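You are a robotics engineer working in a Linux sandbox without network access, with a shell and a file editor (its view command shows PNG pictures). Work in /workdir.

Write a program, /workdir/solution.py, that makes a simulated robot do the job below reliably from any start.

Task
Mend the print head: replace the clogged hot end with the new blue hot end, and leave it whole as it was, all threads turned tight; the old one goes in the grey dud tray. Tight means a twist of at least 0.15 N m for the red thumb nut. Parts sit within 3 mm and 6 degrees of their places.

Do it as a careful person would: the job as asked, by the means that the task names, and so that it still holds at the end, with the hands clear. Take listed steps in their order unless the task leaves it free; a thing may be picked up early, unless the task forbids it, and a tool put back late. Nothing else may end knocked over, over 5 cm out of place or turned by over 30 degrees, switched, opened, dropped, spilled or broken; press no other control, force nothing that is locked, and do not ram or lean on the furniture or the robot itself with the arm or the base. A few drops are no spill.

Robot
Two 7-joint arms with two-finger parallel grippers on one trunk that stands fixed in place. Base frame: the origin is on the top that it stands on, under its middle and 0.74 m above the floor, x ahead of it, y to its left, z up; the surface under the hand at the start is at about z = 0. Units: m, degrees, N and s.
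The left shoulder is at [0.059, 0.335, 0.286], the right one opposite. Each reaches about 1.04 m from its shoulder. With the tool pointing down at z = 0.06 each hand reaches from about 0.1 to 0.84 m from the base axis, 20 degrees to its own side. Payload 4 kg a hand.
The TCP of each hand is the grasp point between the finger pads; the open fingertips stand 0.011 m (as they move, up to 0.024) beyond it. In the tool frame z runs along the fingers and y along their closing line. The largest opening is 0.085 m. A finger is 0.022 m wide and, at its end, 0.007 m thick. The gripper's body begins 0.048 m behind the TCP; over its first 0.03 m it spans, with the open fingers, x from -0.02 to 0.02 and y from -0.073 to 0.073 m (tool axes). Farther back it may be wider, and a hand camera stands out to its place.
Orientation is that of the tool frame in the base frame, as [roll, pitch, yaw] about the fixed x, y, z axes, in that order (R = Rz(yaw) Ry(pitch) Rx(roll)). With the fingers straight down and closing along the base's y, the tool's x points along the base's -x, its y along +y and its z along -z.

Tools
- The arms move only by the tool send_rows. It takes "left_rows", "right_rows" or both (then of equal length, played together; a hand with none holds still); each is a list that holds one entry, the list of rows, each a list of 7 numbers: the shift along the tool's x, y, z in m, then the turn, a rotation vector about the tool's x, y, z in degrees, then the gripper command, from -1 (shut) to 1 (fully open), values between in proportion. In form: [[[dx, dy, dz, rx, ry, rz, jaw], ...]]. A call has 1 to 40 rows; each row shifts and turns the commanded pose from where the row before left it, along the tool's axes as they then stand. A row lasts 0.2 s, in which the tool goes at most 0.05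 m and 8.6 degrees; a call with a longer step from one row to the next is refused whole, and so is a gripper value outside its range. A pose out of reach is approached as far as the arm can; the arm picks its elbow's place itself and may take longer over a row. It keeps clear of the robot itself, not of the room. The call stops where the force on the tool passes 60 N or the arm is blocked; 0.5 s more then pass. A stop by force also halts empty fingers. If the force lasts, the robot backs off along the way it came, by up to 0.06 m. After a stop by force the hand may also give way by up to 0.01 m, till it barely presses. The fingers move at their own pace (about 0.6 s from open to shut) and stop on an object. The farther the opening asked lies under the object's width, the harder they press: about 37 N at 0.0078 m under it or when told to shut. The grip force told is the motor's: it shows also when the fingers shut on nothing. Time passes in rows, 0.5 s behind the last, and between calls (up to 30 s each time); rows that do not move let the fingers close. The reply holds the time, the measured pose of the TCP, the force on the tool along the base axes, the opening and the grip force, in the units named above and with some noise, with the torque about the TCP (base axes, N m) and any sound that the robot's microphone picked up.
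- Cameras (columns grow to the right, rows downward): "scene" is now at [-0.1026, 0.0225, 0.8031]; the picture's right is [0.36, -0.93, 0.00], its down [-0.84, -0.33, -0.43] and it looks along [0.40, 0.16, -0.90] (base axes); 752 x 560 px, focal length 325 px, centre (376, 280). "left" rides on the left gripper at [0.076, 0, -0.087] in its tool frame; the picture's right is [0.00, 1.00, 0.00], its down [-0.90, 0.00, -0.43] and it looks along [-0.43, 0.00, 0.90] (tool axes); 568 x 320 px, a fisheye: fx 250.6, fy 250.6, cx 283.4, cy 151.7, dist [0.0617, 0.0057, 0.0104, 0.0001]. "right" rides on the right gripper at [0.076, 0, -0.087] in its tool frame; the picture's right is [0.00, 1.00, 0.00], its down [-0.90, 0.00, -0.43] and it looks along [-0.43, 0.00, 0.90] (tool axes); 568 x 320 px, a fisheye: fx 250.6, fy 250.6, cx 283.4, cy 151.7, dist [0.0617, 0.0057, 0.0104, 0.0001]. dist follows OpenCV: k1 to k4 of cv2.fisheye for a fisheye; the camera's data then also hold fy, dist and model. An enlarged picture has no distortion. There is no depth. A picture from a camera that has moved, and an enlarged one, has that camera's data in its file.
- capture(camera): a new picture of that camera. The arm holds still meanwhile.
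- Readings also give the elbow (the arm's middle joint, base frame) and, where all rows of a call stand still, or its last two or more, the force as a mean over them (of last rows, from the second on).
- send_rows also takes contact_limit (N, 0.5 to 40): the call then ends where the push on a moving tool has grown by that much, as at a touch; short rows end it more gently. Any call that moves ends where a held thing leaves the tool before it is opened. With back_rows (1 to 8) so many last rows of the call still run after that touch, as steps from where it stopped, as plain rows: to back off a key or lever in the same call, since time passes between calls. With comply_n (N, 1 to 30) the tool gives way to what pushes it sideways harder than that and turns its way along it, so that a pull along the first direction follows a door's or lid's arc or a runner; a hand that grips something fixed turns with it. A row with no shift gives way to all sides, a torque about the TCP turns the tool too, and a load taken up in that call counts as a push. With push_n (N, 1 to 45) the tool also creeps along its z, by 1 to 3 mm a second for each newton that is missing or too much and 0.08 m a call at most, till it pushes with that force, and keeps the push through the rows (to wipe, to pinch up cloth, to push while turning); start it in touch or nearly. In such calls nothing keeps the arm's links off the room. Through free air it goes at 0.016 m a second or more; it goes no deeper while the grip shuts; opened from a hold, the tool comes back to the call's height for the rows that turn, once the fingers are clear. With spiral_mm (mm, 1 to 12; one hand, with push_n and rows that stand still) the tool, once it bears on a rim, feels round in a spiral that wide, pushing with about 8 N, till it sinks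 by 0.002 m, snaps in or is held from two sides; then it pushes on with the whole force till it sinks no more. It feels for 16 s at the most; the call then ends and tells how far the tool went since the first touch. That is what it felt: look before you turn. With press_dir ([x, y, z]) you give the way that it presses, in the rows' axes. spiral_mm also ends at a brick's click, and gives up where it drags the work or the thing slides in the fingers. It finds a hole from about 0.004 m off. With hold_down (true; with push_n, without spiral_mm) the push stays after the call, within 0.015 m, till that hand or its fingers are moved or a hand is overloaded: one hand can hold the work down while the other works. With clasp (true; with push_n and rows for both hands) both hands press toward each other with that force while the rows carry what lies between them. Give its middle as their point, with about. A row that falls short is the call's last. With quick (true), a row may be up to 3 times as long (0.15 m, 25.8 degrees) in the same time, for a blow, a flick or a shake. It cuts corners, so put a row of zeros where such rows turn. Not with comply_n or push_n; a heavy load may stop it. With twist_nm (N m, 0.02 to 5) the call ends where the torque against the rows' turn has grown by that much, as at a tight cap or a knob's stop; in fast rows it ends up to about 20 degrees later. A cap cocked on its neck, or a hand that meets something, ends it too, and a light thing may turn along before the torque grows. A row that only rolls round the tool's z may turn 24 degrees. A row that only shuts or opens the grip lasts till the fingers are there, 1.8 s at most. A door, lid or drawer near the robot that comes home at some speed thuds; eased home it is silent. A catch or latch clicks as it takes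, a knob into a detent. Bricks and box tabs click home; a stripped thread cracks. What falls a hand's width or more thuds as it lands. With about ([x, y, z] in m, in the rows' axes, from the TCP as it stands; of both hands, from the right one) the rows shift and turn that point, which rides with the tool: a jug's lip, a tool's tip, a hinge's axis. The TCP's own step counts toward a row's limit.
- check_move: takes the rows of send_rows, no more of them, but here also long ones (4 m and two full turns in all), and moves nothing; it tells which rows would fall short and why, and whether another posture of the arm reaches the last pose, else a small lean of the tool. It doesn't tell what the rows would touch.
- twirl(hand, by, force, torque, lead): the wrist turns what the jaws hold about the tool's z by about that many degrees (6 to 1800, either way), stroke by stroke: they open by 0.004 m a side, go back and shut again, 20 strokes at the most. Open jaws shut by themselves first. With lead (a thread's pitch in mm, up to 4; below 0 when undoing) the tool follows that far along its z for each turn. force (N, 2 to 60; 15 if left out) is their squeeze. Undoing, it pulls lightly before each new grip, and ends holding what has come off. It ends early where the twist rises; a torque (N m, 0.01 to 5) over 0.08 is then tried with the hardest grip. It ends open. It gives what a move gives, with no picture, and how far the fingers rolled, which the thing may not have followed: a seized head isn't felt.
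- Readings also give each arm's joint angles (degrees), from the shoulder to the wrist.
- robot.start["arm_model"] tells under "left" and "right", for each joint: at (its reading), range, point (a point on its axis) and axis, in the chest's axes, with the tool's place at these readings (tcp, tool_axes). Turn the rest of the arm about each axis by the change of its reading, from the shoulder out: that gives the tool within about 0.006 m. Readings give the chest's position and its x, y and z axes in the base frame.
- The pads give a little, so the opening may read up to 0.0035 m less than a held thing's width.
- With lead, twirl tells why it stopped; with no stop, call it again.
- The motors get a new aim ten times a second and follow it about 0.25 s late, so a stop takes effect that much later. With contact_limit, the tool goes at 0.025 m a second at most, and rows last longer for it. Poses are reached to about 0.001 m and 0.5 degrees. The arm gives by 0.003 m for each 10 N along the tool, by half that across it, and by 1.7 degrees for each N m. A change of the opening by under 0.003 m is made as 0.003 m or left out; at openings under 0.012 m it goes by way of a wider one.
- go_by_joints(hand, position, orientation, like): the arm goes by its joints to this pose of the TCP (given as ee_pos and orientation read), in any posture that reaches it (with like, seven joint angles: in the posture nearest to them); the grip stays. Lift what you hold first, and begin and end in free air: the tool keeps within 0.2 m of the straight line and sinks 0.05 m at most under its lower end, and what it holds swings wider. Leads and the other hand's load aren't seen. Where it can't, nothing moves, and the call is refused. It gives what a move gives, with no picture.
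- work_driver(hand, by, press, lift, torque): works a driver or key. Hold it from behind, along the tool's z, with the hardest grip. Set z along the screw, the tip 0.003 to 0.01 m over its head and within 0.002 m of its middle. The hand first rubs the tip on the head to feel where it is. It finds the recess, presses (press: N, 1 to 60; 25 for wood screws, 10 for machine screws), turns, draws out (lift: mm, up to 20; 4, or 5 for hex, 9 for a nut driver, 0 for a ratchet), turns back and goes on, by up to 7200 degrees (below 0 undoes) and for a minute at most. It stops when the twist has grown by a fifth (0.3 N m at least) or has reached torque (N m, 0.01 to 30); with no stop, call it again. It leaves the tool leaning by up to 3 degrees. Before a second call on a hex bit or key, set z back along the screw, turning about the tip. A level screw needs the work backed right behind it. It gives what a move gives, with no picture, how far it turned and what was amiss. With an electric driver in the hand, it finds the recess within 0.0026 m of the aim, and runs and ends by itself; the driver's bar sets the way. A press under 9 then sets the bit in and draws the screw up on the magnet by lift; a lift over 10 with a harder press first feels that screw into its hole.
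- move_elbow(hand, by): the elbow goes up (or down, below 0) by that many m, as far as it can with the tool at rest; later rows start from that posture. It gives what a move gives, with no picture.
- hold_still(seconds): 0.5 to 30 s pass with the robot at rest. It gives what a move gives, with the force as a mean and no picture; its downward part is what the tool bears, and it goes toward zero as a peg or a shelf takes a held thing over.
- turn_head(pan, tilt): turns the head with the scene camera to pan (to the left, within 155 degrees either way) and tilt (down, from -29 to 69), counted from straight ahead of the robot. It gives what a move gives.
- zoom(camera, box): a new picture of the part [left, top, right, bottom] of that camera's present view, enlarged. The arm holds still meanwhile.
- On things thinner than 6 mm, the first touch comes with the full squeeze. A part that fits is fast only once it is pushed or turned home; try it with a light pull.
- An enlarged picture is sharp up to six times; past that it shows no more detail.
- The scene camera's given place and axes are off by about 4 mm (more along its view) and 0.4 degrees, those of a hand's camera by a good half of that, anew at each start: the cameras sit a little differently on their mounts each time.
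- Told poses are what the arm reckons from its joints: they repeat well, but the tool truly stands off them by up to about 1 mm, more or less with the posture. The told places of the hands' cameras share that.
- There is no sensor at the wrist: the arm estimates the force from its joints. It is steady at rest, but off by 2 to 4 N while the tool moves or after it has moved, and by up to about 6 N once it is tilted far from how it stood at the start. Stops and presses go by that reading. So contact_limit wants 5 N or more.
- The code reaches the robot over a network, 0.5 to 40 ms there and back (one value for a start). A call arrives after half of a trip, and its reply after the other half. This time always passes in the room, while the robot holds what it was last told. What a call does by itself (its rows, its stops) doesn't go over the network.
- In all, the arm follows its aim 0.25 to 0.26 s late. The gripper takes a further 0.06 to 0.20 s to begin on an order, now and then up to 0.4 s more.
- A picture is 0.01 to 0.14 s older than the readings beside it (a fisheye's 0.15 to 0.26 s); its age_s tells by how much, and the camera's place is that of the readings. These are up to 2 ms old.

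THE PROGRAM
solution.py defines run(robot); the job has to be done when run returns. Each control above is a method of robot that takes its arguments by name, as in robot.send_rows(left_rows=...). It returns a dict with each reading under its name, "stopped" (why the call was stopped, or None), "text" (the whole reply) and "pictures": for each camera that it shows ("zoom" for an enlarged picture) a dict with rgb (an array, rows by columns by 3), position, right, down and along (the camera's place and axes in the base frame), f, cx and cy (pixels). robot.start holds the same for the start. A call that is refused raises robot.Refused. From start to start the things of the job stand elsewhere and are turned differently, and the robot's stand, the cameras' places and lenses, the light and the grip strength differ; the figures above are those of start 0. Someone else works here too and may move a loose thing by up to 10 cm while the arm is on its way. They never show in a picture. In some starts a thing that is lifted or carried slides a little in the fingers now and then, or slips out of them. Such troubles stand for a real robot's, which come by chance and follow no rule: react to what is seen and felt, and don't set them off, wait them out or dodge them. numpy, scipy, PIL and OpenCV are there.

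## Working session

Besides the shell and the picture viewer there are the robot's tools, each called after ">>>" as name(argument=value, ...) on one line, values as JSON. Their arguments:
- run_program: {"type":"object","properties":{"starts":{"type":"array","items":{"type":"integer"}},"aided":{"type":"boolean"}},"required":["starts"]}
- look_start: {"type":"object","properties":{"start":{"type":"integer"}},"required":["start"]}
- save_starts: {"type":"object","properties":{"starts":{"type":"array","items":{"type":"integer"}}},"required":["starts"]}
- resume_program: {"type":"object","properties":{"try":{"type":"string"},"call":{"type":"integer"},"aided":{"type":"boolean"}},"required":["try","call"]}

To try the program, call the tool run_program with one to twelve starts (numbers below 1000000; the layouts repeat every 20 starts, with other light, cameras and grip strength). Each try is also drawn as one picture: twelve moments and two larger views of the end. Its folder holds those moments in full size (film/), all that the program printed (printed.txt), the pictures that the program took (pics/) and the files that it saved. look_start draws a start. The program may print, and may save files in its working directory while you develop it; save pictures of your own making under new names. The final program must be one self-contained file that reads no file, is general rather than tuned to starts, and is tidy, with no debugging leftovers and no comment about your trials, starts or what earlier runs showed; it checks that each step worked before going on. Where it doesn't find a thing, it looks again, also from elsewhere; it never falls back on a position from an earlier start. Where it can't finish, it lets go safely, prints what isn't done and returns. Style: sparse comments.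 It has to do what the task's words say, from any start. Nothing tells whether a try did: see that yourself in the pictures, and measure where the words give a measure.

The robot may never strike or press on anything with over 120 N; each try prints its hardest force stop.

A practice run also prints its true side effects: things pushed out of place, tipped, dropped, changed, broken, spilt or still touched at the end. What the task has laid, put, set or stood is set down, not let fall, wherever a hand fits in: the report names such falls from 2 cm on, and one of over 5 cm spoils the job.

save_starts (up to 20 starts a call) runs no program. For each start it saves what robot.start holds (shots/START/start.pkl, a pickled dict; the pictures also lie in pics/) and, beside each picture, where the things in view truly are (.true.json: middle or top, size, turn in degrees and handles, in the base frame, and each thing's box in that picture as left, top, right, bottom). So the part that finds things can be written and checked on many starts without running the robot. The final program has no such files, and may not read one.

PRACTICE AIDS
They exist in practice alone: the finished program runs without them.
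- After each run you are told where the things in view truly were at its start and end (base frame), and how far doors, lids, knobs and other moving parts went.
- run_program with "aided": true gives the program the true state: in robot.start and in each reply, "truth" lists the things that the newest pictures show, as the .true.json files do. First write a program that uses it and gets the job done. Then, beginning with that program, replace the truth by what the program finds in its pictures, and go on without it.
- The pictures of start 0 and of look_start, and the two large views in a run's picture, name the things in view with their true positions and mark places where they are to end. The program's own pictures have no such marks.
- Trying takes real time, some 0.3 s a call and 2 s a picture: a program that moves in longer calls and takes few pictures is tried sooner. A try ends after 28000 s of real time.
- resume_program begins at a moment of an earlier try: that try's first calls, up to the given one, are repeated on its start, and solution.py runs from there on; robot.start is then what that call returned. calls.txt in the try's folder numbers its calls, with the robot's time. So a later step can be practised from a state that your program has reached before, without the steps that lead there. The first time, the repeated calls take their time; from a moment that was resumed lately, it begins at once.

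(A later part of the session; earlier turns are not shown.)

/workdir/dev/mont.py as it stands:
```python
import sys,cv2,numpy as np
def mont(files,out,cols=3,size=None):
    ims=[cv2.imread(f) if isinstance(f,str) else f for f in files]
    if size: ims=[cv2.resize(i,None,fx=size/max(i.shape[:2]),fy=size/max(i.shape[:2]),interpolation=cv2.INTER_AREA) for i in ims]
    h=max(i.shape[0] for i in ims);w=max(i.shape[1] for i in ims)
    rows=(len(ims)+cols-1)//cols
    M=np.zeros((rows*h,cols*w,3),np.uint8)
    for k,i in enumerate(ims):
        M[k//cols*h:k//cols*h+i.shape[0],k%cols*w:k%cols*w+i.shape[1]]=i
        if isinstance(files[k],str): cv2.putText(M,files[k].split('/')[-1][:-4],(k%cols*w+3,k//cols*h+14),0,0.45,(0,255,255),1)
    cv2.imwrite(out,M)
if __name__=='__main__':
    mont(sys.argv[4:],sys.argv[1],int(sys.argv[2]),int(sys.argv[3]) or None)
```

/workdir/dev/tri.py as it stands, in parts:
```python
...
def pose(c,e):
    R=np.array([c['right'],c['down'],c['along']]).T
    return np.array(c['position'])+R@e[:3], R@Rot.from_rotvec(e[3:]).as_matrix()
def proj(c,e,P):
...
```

```bash
cd /workdir; ls runs/002_start0/pics/*.png runs/005_start0/pics/*.png runs/006_start0/pics/*.png runs/007_start0/pics/*.png | grep -v 000_ | tr '\n' ' '; python3 dev/mont.py v/a.png 6 280 $(ls runs/002_start0/pics/*zoom.png runs/005_start0/pics/*zoom.png runs/006_start0/pics/*zoom.png runs/007_start0/pics/*zoom.png | head -36)
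```

```text
runs/002_start0/pics/005_scene.png runs/002_start0/pics/006_zoom.png runs/002_start0/pics/008_zoom.png runs/002_start0/pics/011_zoom.png runs/002_start0/pics/013_zoom.png runs/002_start0/pics/015_zoom.png runs/002_start0/pics/018_zoom.png runs/002_start0/pics/020_zoom.png runs/002_start0/pics/022_zoom.png runs/005_start0/pics/031_right.png runs/005_start0/pics/033_zoom.png runs/005_start0/pics/038_zoom.png runs/005_start0/pics/044_right.png runs/005_start0/pics/047_right.png runs/005_start0/pics/050_right.png runs/005_start0/pics/056_zoom.png runs/005_start0/pics/060_zoom.png runs/005_start0/pics/062_zoom.png runs/005_start0/pics/064_zoom.png runs/006_start0/pics/066_zoom.png runs/006_start0/pics/071_zoom.png runs/006_start0/pics/073_zoom.png runs/006_start0/pics/074_zoom.png runs/006_start0/pics/077_zoom.png runs/006_start0/pics/079_right.png runs/006_start0/pics/081_zoom.png runs/006_start0/pics/085_zoom.png runs/006_start0/pics/088_zoom.png runs/006_start0/pics/090_zoom.png runs/006_start0/pics/092_zoom.png runs/006_start0/pics/097_zoom.png runs/006_start0/pics/099_zoom.png runs/006_start0/pics/105_zoom.png runs/006_start0/pics/108_zoom.png runs/006_start0/pics/110_zoom.png runs/006_start0/pics/112_zoom.png runs/006_start0/pics/114_zoom.png runs/006_start0/pics/116_zoom.png runs/007_start0/pics/094_zoom.png runs/007_start0/pics/098_zoom.png runs/007_start0/pics/100_zoom.png runs/007_start0/pics/106_zoom.png runs/007_start0/pics/109_zoom.png runs/007_start0/pics/111_zoom.png runs/007_start0/pics/113_zoom.png runs/007_start0/pics/116_zoom.png runs/007_start0/pics/118_zoom.png runs/007_start0/pics/120_zoom.png runs/007_start0/pics/122_zoom.png runs/007_start0/pics/124_zoom.png 
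```

View /workdir/v/a.png

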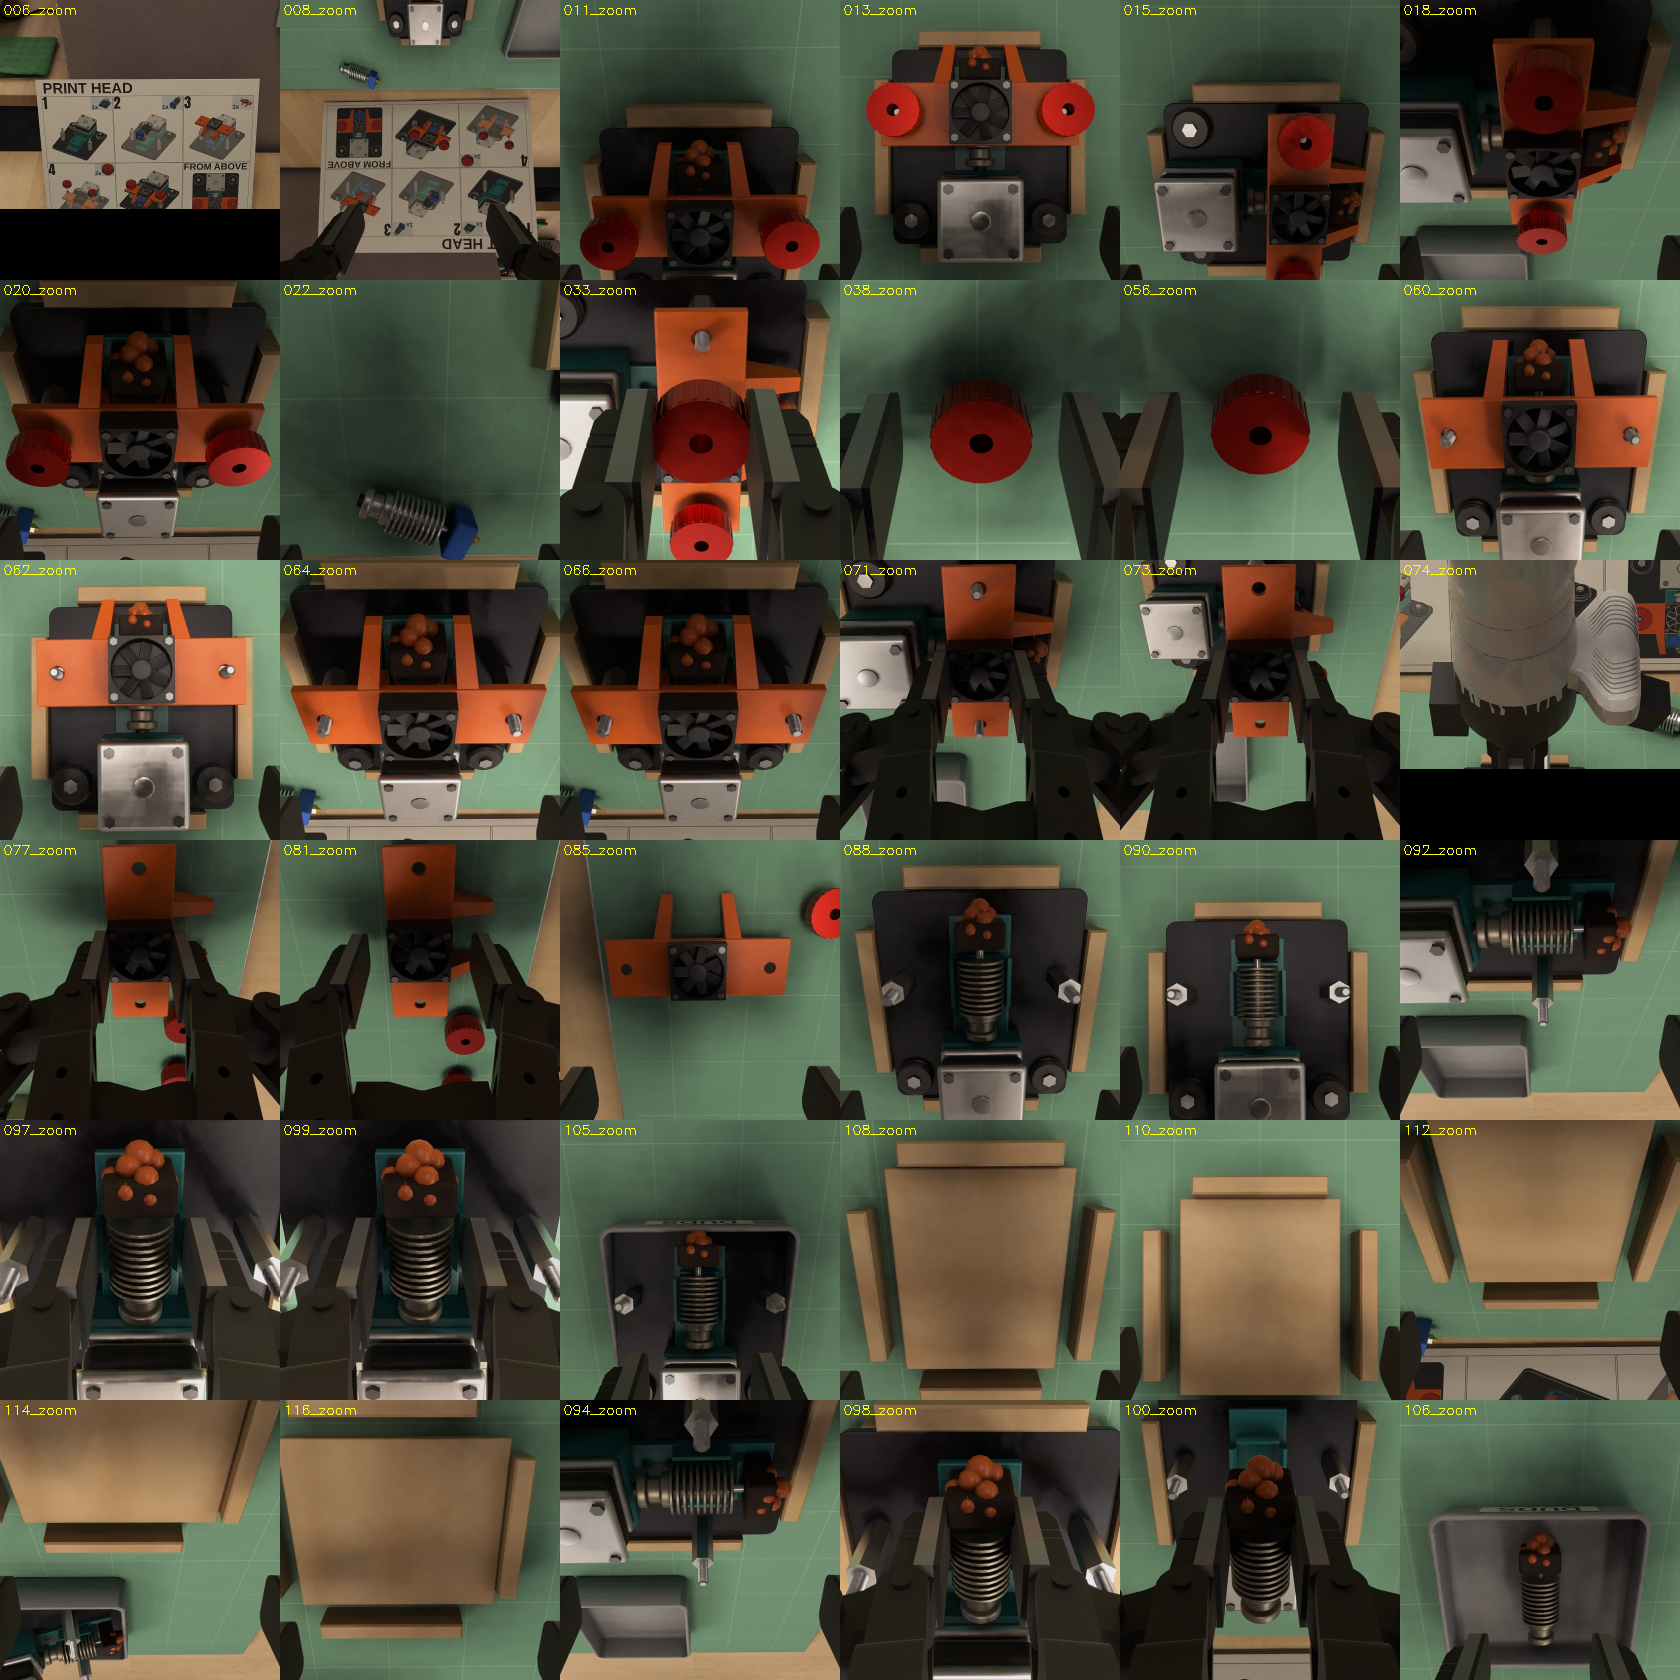

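```bash
cd /workdir; mkdir -p src; cat > src/a_model.py <<'E'
"""Replace the clogged hot end of a print head. Lengths are in mm, angles in degrees."""
import itertools
from collections import namedtuple

import cv2
import numpy as np
from scipy.optimize import least_squares
from scipy.spatial.transform import Rotation

UP = np.array([0.0, 0.0, 1.0])


def frame(p=(0, 0, 0), yaw=0.0, pitch=0.0, roll=0.0):
    pose = np.eye(4)
    pose[:3, :3] = Rotation.from_euler('ZYX', [yaw, pitch, roll], degrees=True).as_matrix()
    pose[:len(p), 3] = p
    return pose


def apply(pose, points):
    return np.asarray(points, float) @ pose[:3, :3].T + pose[:3, 3]


def heading(v):
    return np.degrees(np.arctan2(v[1], v[0]))


def wrap(angle):
    return (angle + 180) % 360 - 180


def between(a, b):
    return np.degrees(np.arccos(np.clip(a @ b, -1, 1)))


def norm(v):
    return np.linalg.norm(v, axis=-1)


# Shapes are lists of convex solids; the tone names the colour that shows one in a picture.
Solid = namedtuple('Solid', 'points tone')


def box(x, y, z, tone=None):
    return Solid(np.array(list(itertools.product(x, y, z)), float), tone)


def drum(radius, span, tone=None, at=(0, 0), axis='z', sides=32):
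    a = np.linspace(0, 2 * np.pi, sides, endpoint=False)
    ring = np.column_stack([radius * np.cos(a), radius * np.sin(a)]) + at
    points = np.vstack([np.column_stack([ring, np.full(sides, h)]) for h in span])
    return Solid(points if axis == 'z' else points[:, [2, 0, 1]], tone)


def join(*solids):
    return Solid(np.vstack([s.points for s in solids]), solids[0].tone)


def placed(pose, shape):
    return [Solid(apply(pose, s.points), s.tone) for s in shape]


def duct(side):
    return join(box((-16,), (17 * side, 25 * side), (-16, 0), 'orange'),
                box((-38,), (14 * side, 19 * side), (-16, -9)))


def hot_end(block, nozzle):
    return [drum(11, (-13, 13), 'fins', axis='x'), box((-30, -18), (-11, 11), (-11, 11), block),
            nozzle, drum(8, (13, 27), axis='x', sides=12)]


NUT = [drum(12, (-6, 6), 'red'), drum(6, (-11, -6), 'red')]
SHROUD = [box((-16, 16), (-50, 50), (-3, 0), 'orange'), box((-15, 15), (-15, 15), (0, 10)), duct(1), duct(-1)]
NEW_END = hot_end('blue', drum(3, (-37, -30), axis='x', sides=8))
OLD_END = hot_end(None, drum(5.5, (-38, -30), 'orange', axis='x', sides=8))
STUD = [join(drum(2.5, (60, 64.5), 'plain'), drum(1.5, (66,)))]
STANDOFF = [drum(5.77, (54, 54), 'bright', sides=6)]
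E
cat > src/b_vision.py <<'E'


def ramp(value, middle, width):
    return np.clip((value - middle) / width + 0.5, 0, 1)


class View:
    """A pinhole picture with the camera's pose in the base frame."""

    def __init__(self, picture, correction=np.eye(4), gains=np.ones(3)):
        self.told = np.eye(4)
        self.told[:3] = np.column_stack([picture['right'], picture['down'], picture['along'],
                                         np.asarray(picture['position']) * 1000])
        self.pose = self.told @ correction
        self.f = picture['f']
        self.centre = np.array([picture['cx'], picture['cy']])
        self.rgb = cv2.GaussianBlur((picture['rgb'] * gains).astype(np.float32), (0, 0), 0.8)
        self.size = self.rgb.shape[:2]
        self.range = 200.0
        self.hidden = np.zeros(self.size, np.uint8)
        self.tones = {}

    def local(self, points):
        return (points - self.pose[:3, 3]) @ self.pose[:3, :3]

    def project(self, points):
        q = self.local(points)
        return self.centre + self.f * q[..., :2] / np.maximum(q[..., 2:], 5)

    def ray(self, pixel):
        d = self.pose[:3, :3] @ np.append((pixel - self.centre) / self.f, 1)
        return d / norm(d)

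    def on_plane(self, pixel, z):
        d = self.ray(pixel)
        return self.pose[:3, 3] + d * (z - self.pose[2, 3]) / d[2]

    def paint(self, mask, solid, value=1):
        hull = cv2.convexHull(np.clip(self.project(solid.points), -4e3, 4e3).astype(np.float32))
        cv2.fillConvexPoly(mask, np.round(hull * 16).astype(np.int32), value, shift=4)

    def hide(self, solids):
        for solid in solids:
            if self.local(solid.points)[:, 2].min() > 5:
                self.paint(self.hidden, solid)

    def tone(self, name):
        if name not in self.tones:
            self.tones[name] = self.classify(name).astype(np.float32)
        return self.tones[name]

    def classify(self, name):
        r, g, b = cv2.split(self.rgb)
        if name in ('red', 'orange'):
            strong = ramp((r - np.minimum(g, b)) / (r + 12), 0.36, 0.14)
            hue = (g - b) / np.maximum(r - b, 1)
            red = 1 - ramp(hue, 0.125, 0.06)
            return strong * (red if name == 'red' else (1 - red) * (1 - ramp(hue, 0.46, 0.08)))
        if name == 'plain':
            return 1 - ramp((r - b) / (r + 12), 0.36, 0.14)
        if name == 'blue':
            return ramp((b - g) / (b + 12), 0.22, 0.12) * (b > r)
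        if name == 'green':
            return ramp((g - r) / (g + 6), 0.16, 0.08) * ramp((g - b) / (g + 6), 0.09, 0.06)
        if name == 'grey':
            top = self.rgb.max(axis=2)
            return 1 - ramp((top - self.rgb.min(axis=2)) / (top + 6), 0.16, 0.08)
        if name == 'bright':
            return ramp(self.rgb.min(axis=2), 115, 40)
        return self.stripes(np.log(r + g + b + 30))

    def stripes(self, shade):
        """Marks the close parallel lines of the cooling fins."""
        mm = self.f / self.range
        shade = cv2.GaussianBlur(shade, (0, 0), 0.25 * mm) - cv2.GaussianBlur(shade, (0, 0), 0.7 * mm)
        slope = [cv2.Sobel(shade, cv2.CV_32F, dx, 1 - dx) * mm / 8 for dx in (1, 0)]
        weight = 1 / (slope[0] ** 2 + slope[1] ** 2 + 0.08 ** 2)
        twice = [(slope[0] ** 2 - slope[1] ** 2) * weight, 2 * slope[0] * slope[1] * weight]
        aligned = np.hypot(*[cv2.GaussianBlur(t, (0, 0), 1.5 * mm) for t in twice])
        disc = cv2.getStructuringElement(cv2.MORPH_ELLIPSE, (int(4 * mm) * 2 + 1,) * 2)
        return ramp(cv2.morphologyEx(aligned, cv2.MORPH_OPEN, disc), 0.3, 0.1)

    def outline(self, solids):
        """Points on the visible silhouette, with their outward normals in the picture and their tones."""
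        found = []
        body = np.zeros(self.size, np.uint8)
        for solid in solids:
            self.paint(body, solid)
        for solid in solids:
            if not solid.tone:
                continue
            uv = self.project(solid.points)
            ring = cv2.convexHull(uv.astype(np.float32), returnPoints=False)[:, 0]
            ring = np.append(ring, ring[0])
            sides = np.diff(uv[ring], axis=0)
            run = np.append(0, np.cumsum(norm(sides) + 1e-6))
            at = np.linspace(0, run[-1], 90, endpoint=False) + 0.01
            side = np.minimum(np.searchsorted(run, at) - 1, len(sides) - 1)
            share = ((at - run[side]) / np.diff(run)[side])[:, None]
            points = solid.points[ring[side]] * (1 - share) + solid.points[ring[side + 1]] * share
            normals = sides[side][:, ::-1] * [1, -1] / np.diff(run)[side, None]
            u, v = np.round(self.project(points) + 2 * normals).astype(int).T
            keep = (u > 3) & (v > 3) & (u < self.size[1] - 4) & (v < self.size[0] - 4)
            keep[keep] = (body[v[keep], u[keep]] | self.hidden[v[keep], u[keep]]) == 0
            if keep.any():
                found.append((points[keep], normals[keep], solid.tone, run[-1] / 90))
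        return found

    def edges(self, points, normals, tone, reach):
        """How far outward the seen edge lies from each outline point, and how much that counts."""
        scale = self.f / self.local(points)[:, 2]
        steps = np.linspace(-reach, reach, 17)[None, :, None] * (normals * scale[:, None])[:, None]
        spots = (self.project(points)[:, None] + steps).astype(np.float32)
        inside = cv2.remap(self.tone(tone), spots, None, cv2.INTER_LINEAR, borderMode=cv2.BORDER_REPLICATE)
        weight = np.ones(len(points))
        if reach < 1:
            weight = np.clip(inside[:, :3].mean(axis=1) - inside[:, -3:].mean(axis=1), 0, 1) ** 2
            colour = cv2.remap(self.rgb, spots, None, cv2.INTER_LINEAR, borderMode=cv2.BORDER_REPLICATE)
            colour = colour - colour[:, -3:].mean(axis=1, keepdims=True)
            step = colour[:, :3].mean(axis=1, keepdims=True)
            inside = np.clip((colour * step).sum(axis=2) / ((step ** 2).sum(axis=2) + 1), 0, 1)
        return (inside.mean(axis=1) - 0.5) * 2 * reach, weight * (0.05 if tone == 'fins' else 1)

    def overlap(self, solids):
        """Agreement (0 to 1) between the solids and the patches of their tones that they touch."""
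        names = sorted({s.tone for s in solids if s.tone})
        labels = np.zeros(self.size, np.uint8)
        for solid in sorted(solids, key=lambda s: -norm(self.local(s.points.mean(axis=0)))):
            self.paint(labels, solid, names.index(solid.tone) + 1 if solid.tone else 255)
        shares = []
        for k, name in enumerate(names, 1):
            drawn, patches = labels == k, self.patches(name)
            touched = np.bincount(patches[drawn], minlength=patches.max() + 1) > 0
            touched[0] = False
            seen = touched[patches]
            shares.append((seen & drawn).sum() / max((seen | drawn & (self.hidden == 0)).sum(), 50))
        return np.mean(shares)

    def patches(self, name):
        if (name,) not in self.tones:
            mask = cv2.morphologyEx((self.tone(name) > 0.5).astype(np.uint8), cv2.MORPH_OPEN, np.ones((5, 5)))
            self.tones[name, ] = cv2.connectedComponents(mask)[1]
        return self.tones[name, ]


FREE, FLAT, SHIFT, IN_JAWS = (1, 1, 1, 1, 1, 1), (1, 1, 0, 0, 0, 1), (1, 1, 0, 0, 0, 0), (1, 0, 1, 0, 1, 0)


def fit(views, shape, pose, free, reaches=(4, 2, 1.2, 0.8), axes=np.eye(3)):
    """Moves a shape, along and about the free axes, until its outline lies on the seen edges."""
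    basis = np.kron(np.diag([1, 1 / 20]), axes) * free
    pose = pose.copy()
    for reach in np.repeat(reaches, 3):
        normal, rhs = 0.02 * np.eye(6), np.zeros(6)
        for view in views:
            for points, normals, tone, spacing in view.outline(placed(pose, shape)):
                miss, weight = view.edges(points, normals, tone, reach)
                weight = weight * spacing / 5
                if reach < 1:
                    weight = weight / (1 + (miss / 0.25) ** 2)
                q = view.local(points)
                push = np.column_stack([normals, -(normals * q[:, :2]).sum(axis=1) / q[:, 2]]) @ view.pose[:3, :3].T
                rows = np.hstack([push, np.cross(points - pose[:3, 3], push)]) @ basis
                normal += rows.T @ (rows * weight[:, None]) + np.eye(6) * weight.sum() * 0.001 * reach
                rhs += rows.T @ (miss * weight)
        step = basis @ np.linalg.solve(normal, rhs)
        pose[:3, 3] += step[:3]
        pose[:3, :3] = Rotation.from_rotvec(step[3:]).as_matrix() @ pose[:3, :3]
    return pose
E
cat > dev/vis.py <<'E'
import sys,json,glob,pickle,time
sys.path.insert(0,'/workdir/dev')
from mont import mont
for f in ('a_model','b_vision'): exec(open(f'/workdir/src/{f}.py').read())
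np.set_printoptions(precision=2,suppress=True,linewidth=200)
MATREF=np.array([107,150,121.])
def loadpic(path):
    p=json.load(open(path[:-4]+'.json'))
    p=dict(p);p['rgb']=cv2.imread(path)[...,::-1].copy()
    return p
def gains_of(p):
    rgb=p['rgb'].reshape(-1,3).astype(float);m=(rgb[:,1]>rgb[:,0]*1.12)&(rgb[:,1]>rgb[:,2]*1.08)&(rgb[:,1]>60)
    g=MATREF/np.median(rgb[m],0);return g/g.mean()
def draw(v,solids,img=None,gain=1.0,col=(0,255,255)):
    if img is None: img=np.clip(v.rgb[...,::-1]*gain,0,255).astype(np.uint8).copy()
    for s in solids:
        h=cv2.convexHull(v.project(s.points).astype(np.float32))
        cv2.polylines(img,[np.round(h*16).astype(np.int32)],True,col,1,cv2.LINE_AA,4)
    return img
def pstr(T):
    e=Rotation.from_matrix(T[:3,:3]).as_euler('ZYX',degrees=True)
    return '%7.2f %7.2f %6.2f ypr %6.1f %5.1f %5.1f'%(*T[:3,3],*e)
E
cat runs/008_start0/pics/130_zoom.json; cat > /tmp/t1.py <<'E'
exec(open('/workdir/dev/vis.py').read())
ims=[]
fs=['008_start0/pics/126','008_start0/pics/130','008_start0/pics/144','008_start0/pics/160','006_start0/pics/088','006_start0/pics/090','007_start0/pics/106','006_start0/pics/092','008_start0/pics/186','008_start0/pics/213']
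g=gains_of(loadpic('runs/008_start0/pics/130_zoom.png'));print(g)
for f in fs:
    p=loadpic(f'runs/{f}_zoom.png');v=View(p,gains=g)
    X=v.on_plane(np.array([284,284.]),35);v.range=v.local(X)[2]
    t=time.time()
    m=np.dstack([v.tone('blue')+v.tone('fins')*.6,v.tone('fins')*.6+v.tone('orange')*.6+v.tone('green')*.25,v.tone('red')+v.tone('orange')+v.tone('fins')*.6])
    print(f,v.f/v.range,time.time()-t)
    ims+=[p['rgb'][...,::-1].copy(),(np.clip(m,0,1)*255).astype(np.uint8)]
for s,k in ((3,4),(11,4),(3,2),(8,3),(8,2)):
    d=pickle.load(open(f'runs/012_start{s}/data.pkl','rb'));g=gains_of(d[0]);p=d[k];v=View(p,gains=g)
    X=v.on_plane(np.array([284,284.]),35);v.range=v.local(X)[2]
    m=np.dstack([v.tone('blue')+v.tone('fins')*.6,v.tone('fins')*.6+v.tone('orange')*.6+v.tone('green')*.25,v.tone('red')+v.tone('orange')+v.tone('fins')*.6])
    print(s,v.f/v.range)
    ims+=[p['rgb'][...,::-1].copy(),(np.clip(m,0,1)*255).astype(np.uint8)]
mont(ims,'v/a.png',6,280)
E
python3 /tmp/t1.py
```

```text
{"position": [0.4887, -0.0068, 0.1864], "right": [0.9279, -0.3727, -0.0036], "down": [-0.3348, -0.8378, 0.4313], "along": [-0.1637, -0.3991, -0.9022], "f": 688.7, "cx": 278.7, "cy": 273.1, "age_s": 0.174}[0.94 1.01 1.05]
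008_start0/pics/126 7.966225457511906 0.6362419128417969
008_start0/pics/130 4.072888686507746 0.22761082649230957
008_start0/pics/144 4.067307062562281 0.19671344757080078
008_start0/pics/160 4.712957769124814 0.2171034812927246
006_start0/pics/088 4.0365425250733 0.22080731391906738
006_start0/pics/090 3.705128978360431 0.16109657287597656
007_start0/pics/106 4.058373463549354 0.20279502868652344
006_start0/pics/092 3.7177639860110285 0.1518232822418213
008_start0/pics/186 3.3297985192725257 0.14646553993225098
008_start0/pics/213 6.3501784229051275 0.44433069229125977
3 4.209688590272892
11 4.202273891194522
3 2.954373864066879
8 2.9417962119691494
8 2.9444893485384003
```

View /workdir/v/a.png

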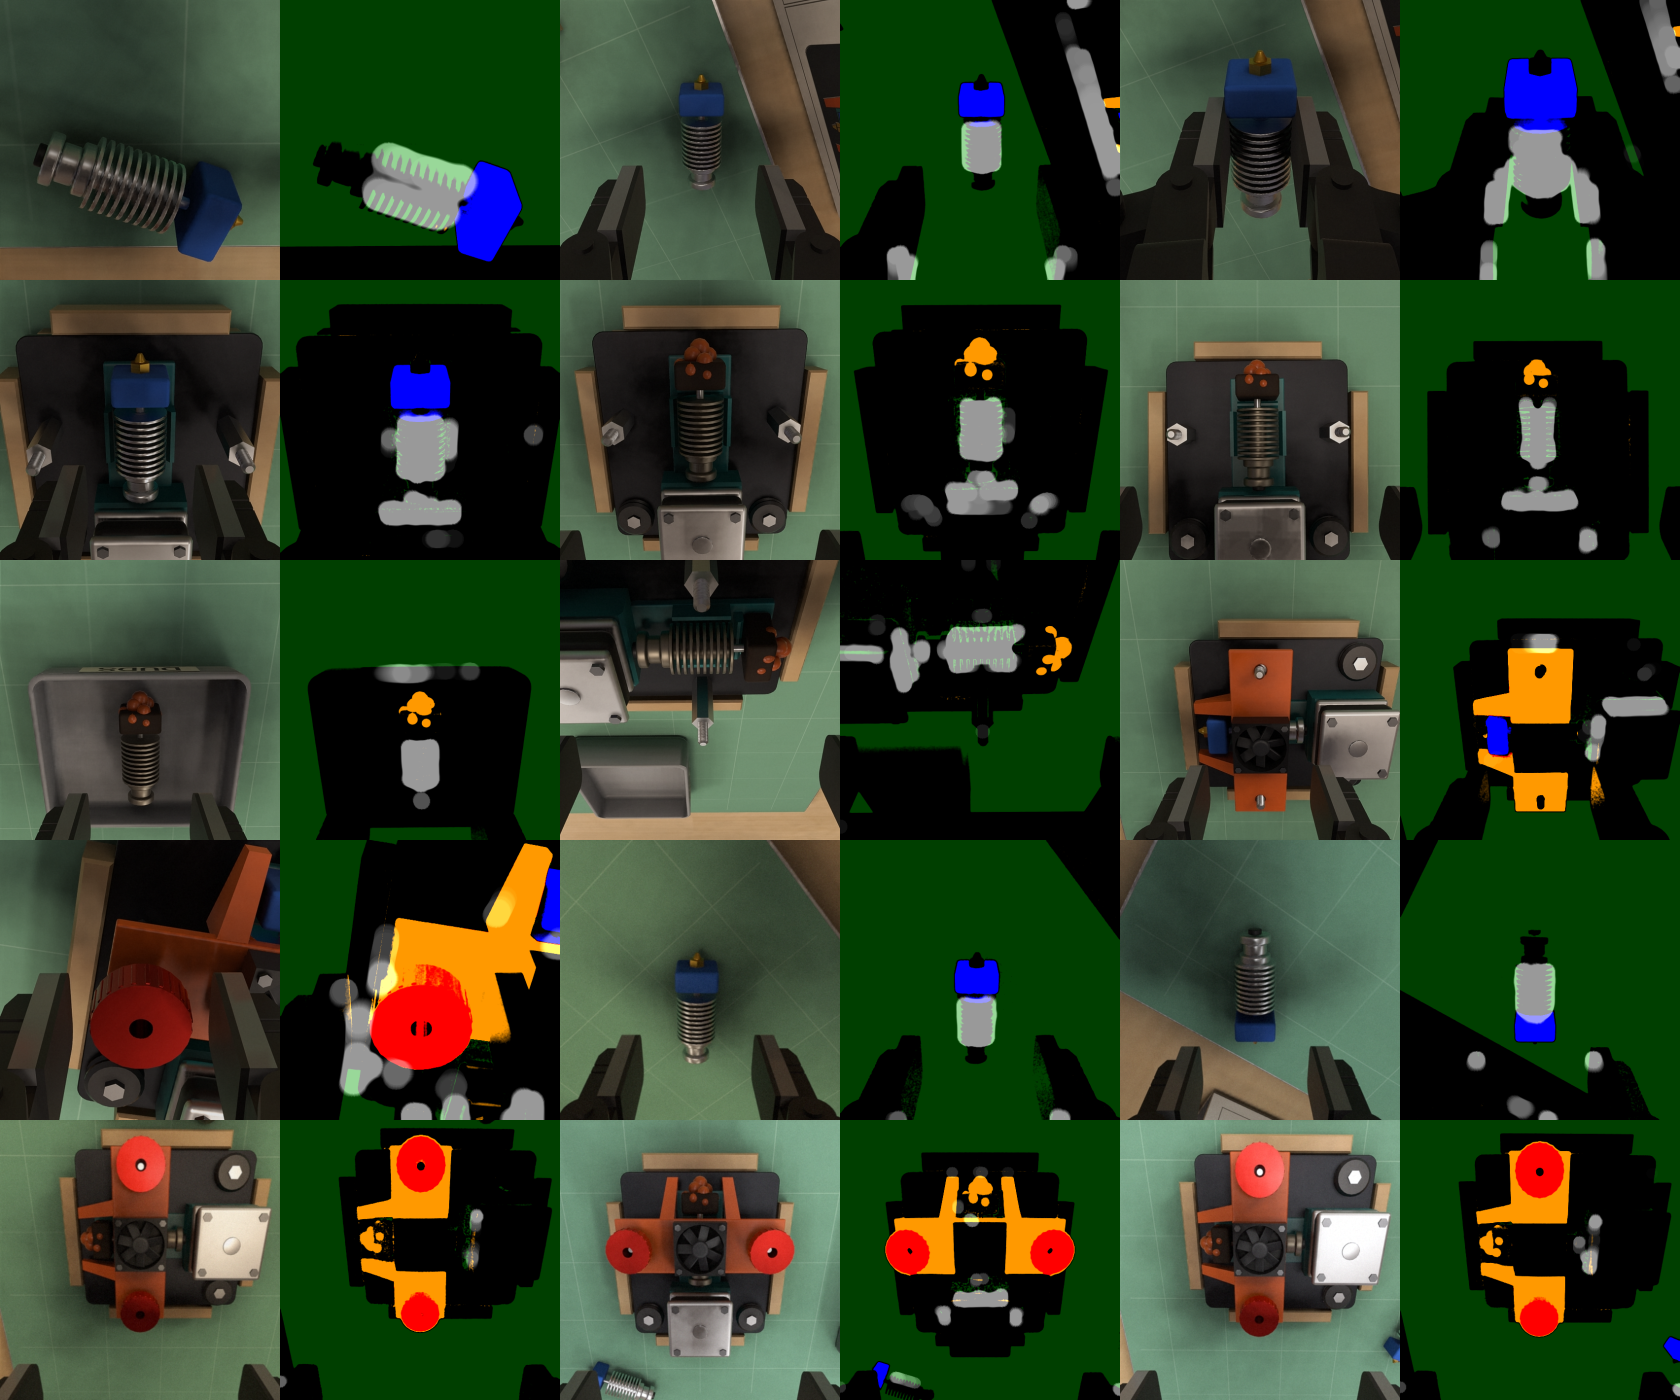

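```bash
cd /workdir; python3 - <<'E'
import re
s=open('src/b_vision.py').read()
old=s[s.index("        aligned = np.hypot("):s.index("    def outline(")]
new='''        coarse = [cv2.resize(t, None, fx=1 / mm, fy=1 / mm, interpolation=cv2.INTER_AREA) for t in twice]
        aligned = np.hypot(*[cv2.GaussianBlur(t, (0, 0), 1.5) for t in coarse])
        disc = cv2.getStructuringElement(cv2.MORPH_ELLIPSE, (13, 13))
        aligned = cv2.morphologyEx(cv2.medianBlur(aligned, 5), cv2.MORPH_OPEN, disc)
        return ramp(cv2.resize(aligned, self.size[::-1]), 0.27, 0.1)

'''
open('src/b_vision.py','w').write(s.replace(old,new))
E
cat > /tmp/t2.py <<'E'
exec(open('/workdir/dev/vis.py').read())
def twist(v):
    T=np.eye(4);T[:3,3]=v[:3];T[:3,:3]=Rotation.from_rotvec(v[3:6],degrees=True).as_matrix();return T
ims=[];CAL={}
for s in [7,3,5,11,16,8]:
    d=pickle.load(open(f'runs/012_start{s}/data.pkl','rb'));g=gains_of(d[0])
    T={t['name']:t for t in d[0]['truth']}
    H=np.array(T['print head carriage']['centre'])*1000-[16,0,0];H[2]=0
    x=np.zeros(9);x[6:8]=H[:2]
    views=[View(p,gains=g) for p in d[1:4]]
    for it in range(2):
        obs=[]
        for v in views:
            v.pose=v.told@twist(x)
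            for side in (40,-40):
                P=fit([v],NUT,frame(x[6:8],x[8])@frame((0,side,68)),SHIFT,reaches=(4,2,1.2,.8) if it==0 else (1.2,.8))
                obs.append((v,side,v.project(apply(P,[0,0,6])),P))
        def res(x):
            out=[]
            for v,side,uv,_ in obs:
                v.pose=v.told@twist(x)
                out+=list((v.on_plane(uv,74)-apply(frame(x[6:8],x[8]),[0,side,74]))[:2]/0.15)
            return np.r_[out,x[:3]/2.5,x[3:6]/0.3]
        x=least_squares(res,x).x;r=res(x)
    print(s,'corr',x[:6],'head',x[6:8]-H[:2],'%.2f'%x[8],'res',r[:12]*.15)
    CAL[s]=x
    if s in(3,8):
        for v in views:
            im=draw(v,[sol for o in obs if o[0] is v for sol in placed(o[3],NUT[:1])],gain=1.4)
            ims.append(draw(v,placed(frame(x[6:8],x[8])@frame((0,0,57)),SHROUD),im,col=(255,255,0)))
pickle.dump(CAL,open('/tmp/cal.pkl','wb'))
mont(ims,'v/a.png',3,None)
E
python3 /tmp/t2.py
```

```text
7 corr [ 1.6   1.24  1.2  -0.37 -0.02 -0.05] head [ 0.72 -0.66] -0.06 res [-0.07 -0.05  0.01 -0.13 -0.08 -0.02 -0.04  0.27  0.16  0.07  0.02 -0.14]
3 corr [-0.06  2.16 -1.1  -0.4   0.04  0.02] head [ 1.39 -0.16] -0.16 res [-0.15 -0.04  0.    0.01  0.04 -0.1   0.09  0.28  0.11  0.13 -0.09 -0.28]
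5 corr [-2.45 -1.92  1.07 -0.75 -0.01  0.  ] head [-0.39  1.14] 0.22 res [-0.15 -0.31  0.04  0.09  0.05 -0.05 -0.15  0.38  0.1   0.37  0.11 -0.48]
11 corr [ 1.46 -2.3  -2.59 -0.05 -0.09 -0.06] head [-0.73  0.17] 0.14 res [ 0.02 -0.09  0.08 -0.03 -0.13 -0.13 -0.1   0.14  0.11  0.2   0.02 -0.09]
16 corr [ 3.08  0.52  3.67 -0.19  0.12  0.03] head [0.12 1.1 ] -0.02 res [-0.02 -0.02 -0.   -0.01 -0.02 -0.06  0.01  0.12  0.03  0.1  -0.   -0.13]
8 corr [ 1.28 -1.34 -1.4  -0.34 -0.28 -0.13] head [-0.81 -0.6 ] -0.24 res [-0.04 -0.23  0.12 -0.21 -0.24  0.04 -0.28  0.32  0.29  0.18  0.16 -0.1 ]
```

View /workdir/v/a.png

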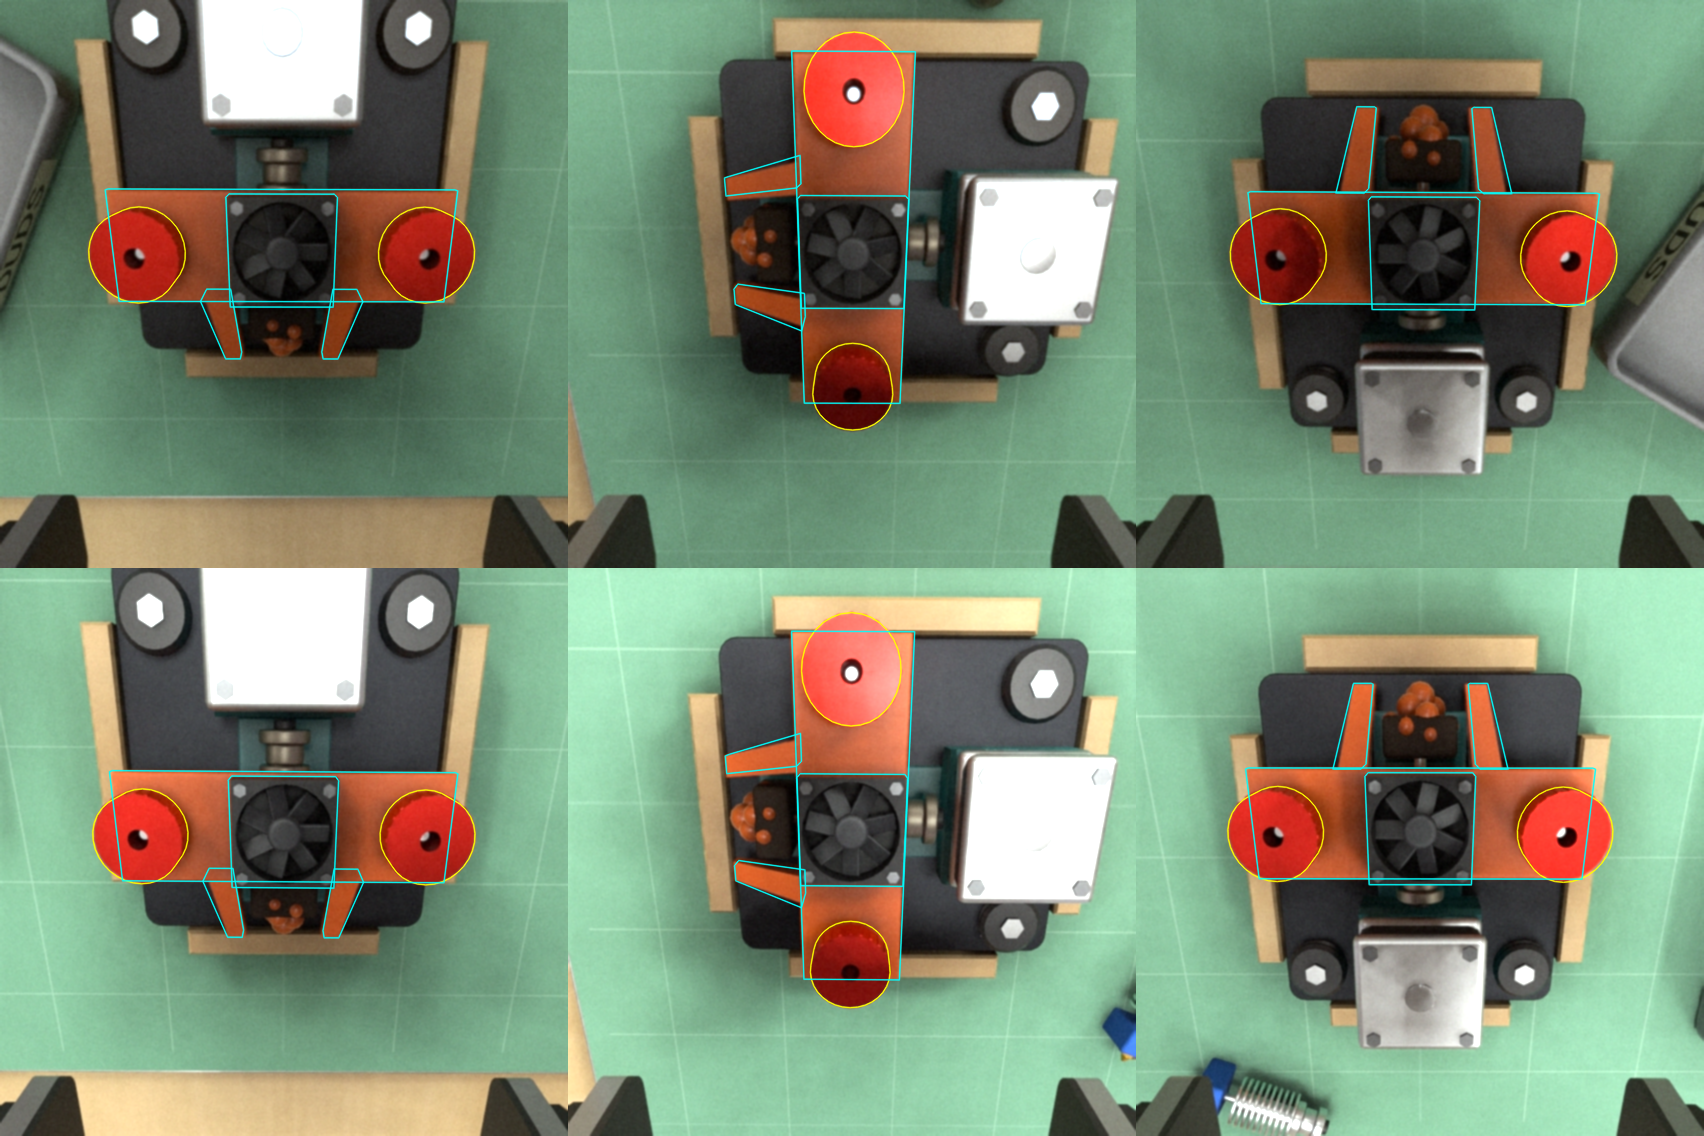

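```bash
cd /workdir; python3 - <<'E'
s=open('src/b_vision.py').read()
s=s.replace("""        if name == 'plain':""","""        if name == 'hole':
            depth = np.maximum(r - g, 0)
            width = int(4 * self.f / self.range) * 2 + 1
            return 1 - ramp(depth / (cv2.morphologyEx(depth, cv2.MORPH_CLOSE, np.ones((width, width))) + 1), 0.65, 0.2)
        if name == 'plain':""")
open('src/b_vision.py','w').write(s)
E
cat > /tmp/t2.py <<'E'
exec(open('/workdir/dev/vis.py').read())
def twist(v):
    T=np.eye(4);T[:3,3]=v[:3];T[:3,:3]=Rotation.from_rotvec(v[3:6],degrees=True).as_matrix();return T
D={s:pickle.load(open(f'runs/012_start{s}/data.pkl','rb')) for s in [7,3,5,11,16,8]}
for name,shape in (('arc',[drum(12,(6,6),'red'),drum(11.7,(-6,4))]),('hole',[drum(2.8,(6,6),'hole')]),('h10',[drum(12,(-4,6),'red')])):
  ims=[];CAL={};print(name)
  for s,d in D.items():
    g=gains_of(d[0])
    T={t['name']:t for t in d[0]['truth']}
    H=np.array(T['print head carriage']['centre'])*1000-[16,0,0];H[2]=0
    x=np.zeros(9);x[6:8]=H[:2]
    views=[View(p,gains=g) for p in d[1:4]]
    for it in range(2):
        obs=[]
        for v in views:
            v.pose=v.told@twist(x);v.range=160
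            for side in (40,-40):
                P=fit([v],NUT,frame(x[6:8],x[8])@frame((0,side,68)),SHIFT,reaches=(4,2,1.2))
                P=fit([v],shape,P,SHIFT,reaches=(1.2,.8,.8))
                obs.append((v,side,v.project(apply(P,[0,0,6])),P))
        def res(x):
            out=[]
            for v,side,uv,_ in obs:
                v.pose=v.told@twist(x)
                out+=list((v.on_plane(uv,74)-apply(frame(x[6:8],x[8]),[0,side,74]))[:2]/0.15)
            return np.r_[out,x[:3]/2.5,x[3:6]/0.3]
        x=least_squares(res,x).x;r=res(x)
    print(s,'corr',x[:6],'head',x[6:8]-H[:2],'%.2f'%x[8],'res',r[:12]*.15)
    CAL[s]=x
    if s in(3,8):
        for o in obs:
            v=o[0];u,w=o[2].astype(int)
            im=np.clip(v.rgb[...,::-1]*1.8,0,255).astype(np.uint8)
            c=cv2.resize(cv2.getRectSubPix(im,(130,130),(float(u),float(w))),None,fx=2,fy=2,interpolation=cv2.INTER_CUBIC)
            for sol in placed(o[3],NUT[:1]+[drum(2.8,(6,6))]):
                h=cv2.convexHull(((v.project(sol.points)-[u,w])*2+129.5).astype(np.float32))
                for q in h[:,0]: cv2.circle(c,tuple(np.round(q).astype(int)),1,(0,255,255),-1)
            ims.append(c)
  if name=='hole': mont(ims,'v/a.png',6,None);pickle.dump(CAL,open('/tmp/cal.pkl','wb'))
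E
python3 /tmp/t2.py
```

```text
arc
7 corr [ 1.49  2.04  0.83 -0.2   0.01 -0.02] head [ 0.68 -0.76] -0.05 res [-0.01 -0.03 -0.01 -0.08 -0.04  0.06 -0.05  0.08  0.05 -0.02  0.06 -0.  ]
3 corr [-0.18  2.66 -1.52 -0.32  0.06  0.04] head [ 1.31 -0.23] -0.18 res [-0.1   0.01 -0.04 -0.02  0.06 -0.04  0.08  0.19  0.04  0.02 -0.04 -0.16]
5 corr [-2.26  0.47  0.27 -0.15 -0.12 -0.05] head [-0.58  1.03] 0.12 res [-0.06 -0.05  0.03 -0.04  0.02  0.03 -0.08  0.08  0.04  0.02  0.04 -0.04]
11 corr [ 1.3  -1.71 -2.96  0.07 -0.04 -0.03] head [-0.79  0.1 ] 0.13 res [ 0.05 -0.04  0.05 -0.02 -0.08 -0.08 -0.08  0.04  0.03  0.1   0.03 -0.  ]
16 corr [ 3.04  0.94  3.32 -0.12  0.12  0.03] head [0.05 1.12] -0.03 res [-0.01  0.06  0.01 -0.03 -0.02 -0.06  0.04  0.05  0.03  0.03 -0.05 -0.04]
8 corr [ 1.07 -0.54 -1.74 -0.16 -0.22 -0.1 ] head [-0.88 -0.72] -0.23 res [ 0.02 -0.18  0.07 -0.17 -0.19  0.12 -0.25  0.15  0.17  0.05  0.19  0.03]
hole
7 corr [ 1.46  2.33  0.88 -0.09  0.01 -0.01] head [ 0.68 -0.8 ] -0.06 res [ 0.02 -0.03  0.03 -0.05 -0.02  0.04 -0.1  -0.01  0.01 -0.01  0.07  0.06]
3 corr [-0.3   3.3  -1.68 -0.14  0.11  0.06] head [ 1.31 -0.3 ] -0.19 res [-0.07  0.02 -0.04  0.05  0.1   0.02  0.08  0.02 -0.04 -0.06 -0.04 -0.05]
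5 corr [-2.2   0.82  0.34 -0.03 -0.15 -0.06] head [-0.62  0.98] 0.09 res [ 0.02 -0.02  0.01 -0.03 -0.03  0.02 -0.04  0.01  0.01  0.01  0.04  0.03]
11 corr [ 1.28 -1.26 -2.93  0.21 -0.04 -0.03] head [-0.81  0.05] 0.13 res [ 0.09 -0.01  0.09  0.01 -0.07 -0.08 -0.11 -0.09 -0.02  0.08  0.02  0.1 ]
16 corr [ 2.95  1.09  3.5  -0.04  0.15  0.05] head [0.05 1.08] -0.02 res [ 0.01  0.08  0.04 -0.01  0.02 -0.09 -0.   -0.01 -0.03  0.04 -0.04 -0.  ]
8 corr [ 0.98 -0.13 -1.78 -0.04 -0.2  -0.1 ] head [-0.89 -0.76] -0.23 res [ 0.05 -0.14  0.08 -0.12 -0.17  0.1  -0.23  0.03  0.12  0.03  0.14  0.1 ]
h10
7 corr [ 1.63  1.85  0.9  -0.23 -0.04 -0.05] head [ 0.71 -0.72] -0.08 res [-0.01 -0.06  0.   -0.09 -0.09  0.04 -0.04  0.12  0.11  0.02  0.04 -0.04]
3 corr [-0.04  2.39 -1.47 -0.39  0.02  0.01] head [ 1.34 -0.17] -0.20 res [-0.14 -0.   -0.   -0.04  0.02 -0.08  0.09  0.27  0.12  0.07 -0.08 -0.21]
5 corr [-2.35 -2.32  0.95 -0.94  0.01  0.01] head [-0.27  0.92] 0.26 res [-0.05 -0.4  -0.23  0.12  0.15  0.08 -0.14  0.48 -0.09  0.33  0.36 -0.61]
11 corr [ 1.42 -1.97 -2.85  0.01 -0.08 -0.05] head [-0.75  0.13] 0.13 res [ 0.05 -0.06  0.07 -0.04 -0.12 -0.1  -0.11  0.09  0.07  0.15  0.05 -0.03]
16 corr [ 3.06  0.93  3.32 -0.12  0.12  0.03] head [0.06 1.12] -0.04 res [-0.02  0.05  0.02 -0.04 -0.02 -0.05  0.03  0.05  0.04  0.02 -0.05 -0.03]
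8 corr [ 1.37 -0.89 -1.57 -0.23 -0.32 -0.15] head [-0.81 -0.64] -0.26 res [ 0.   -0.26  0.14 -0.16 -0.27  0.07 -0.29  0.22  0.27  0.18  0.16 -0.04]
```

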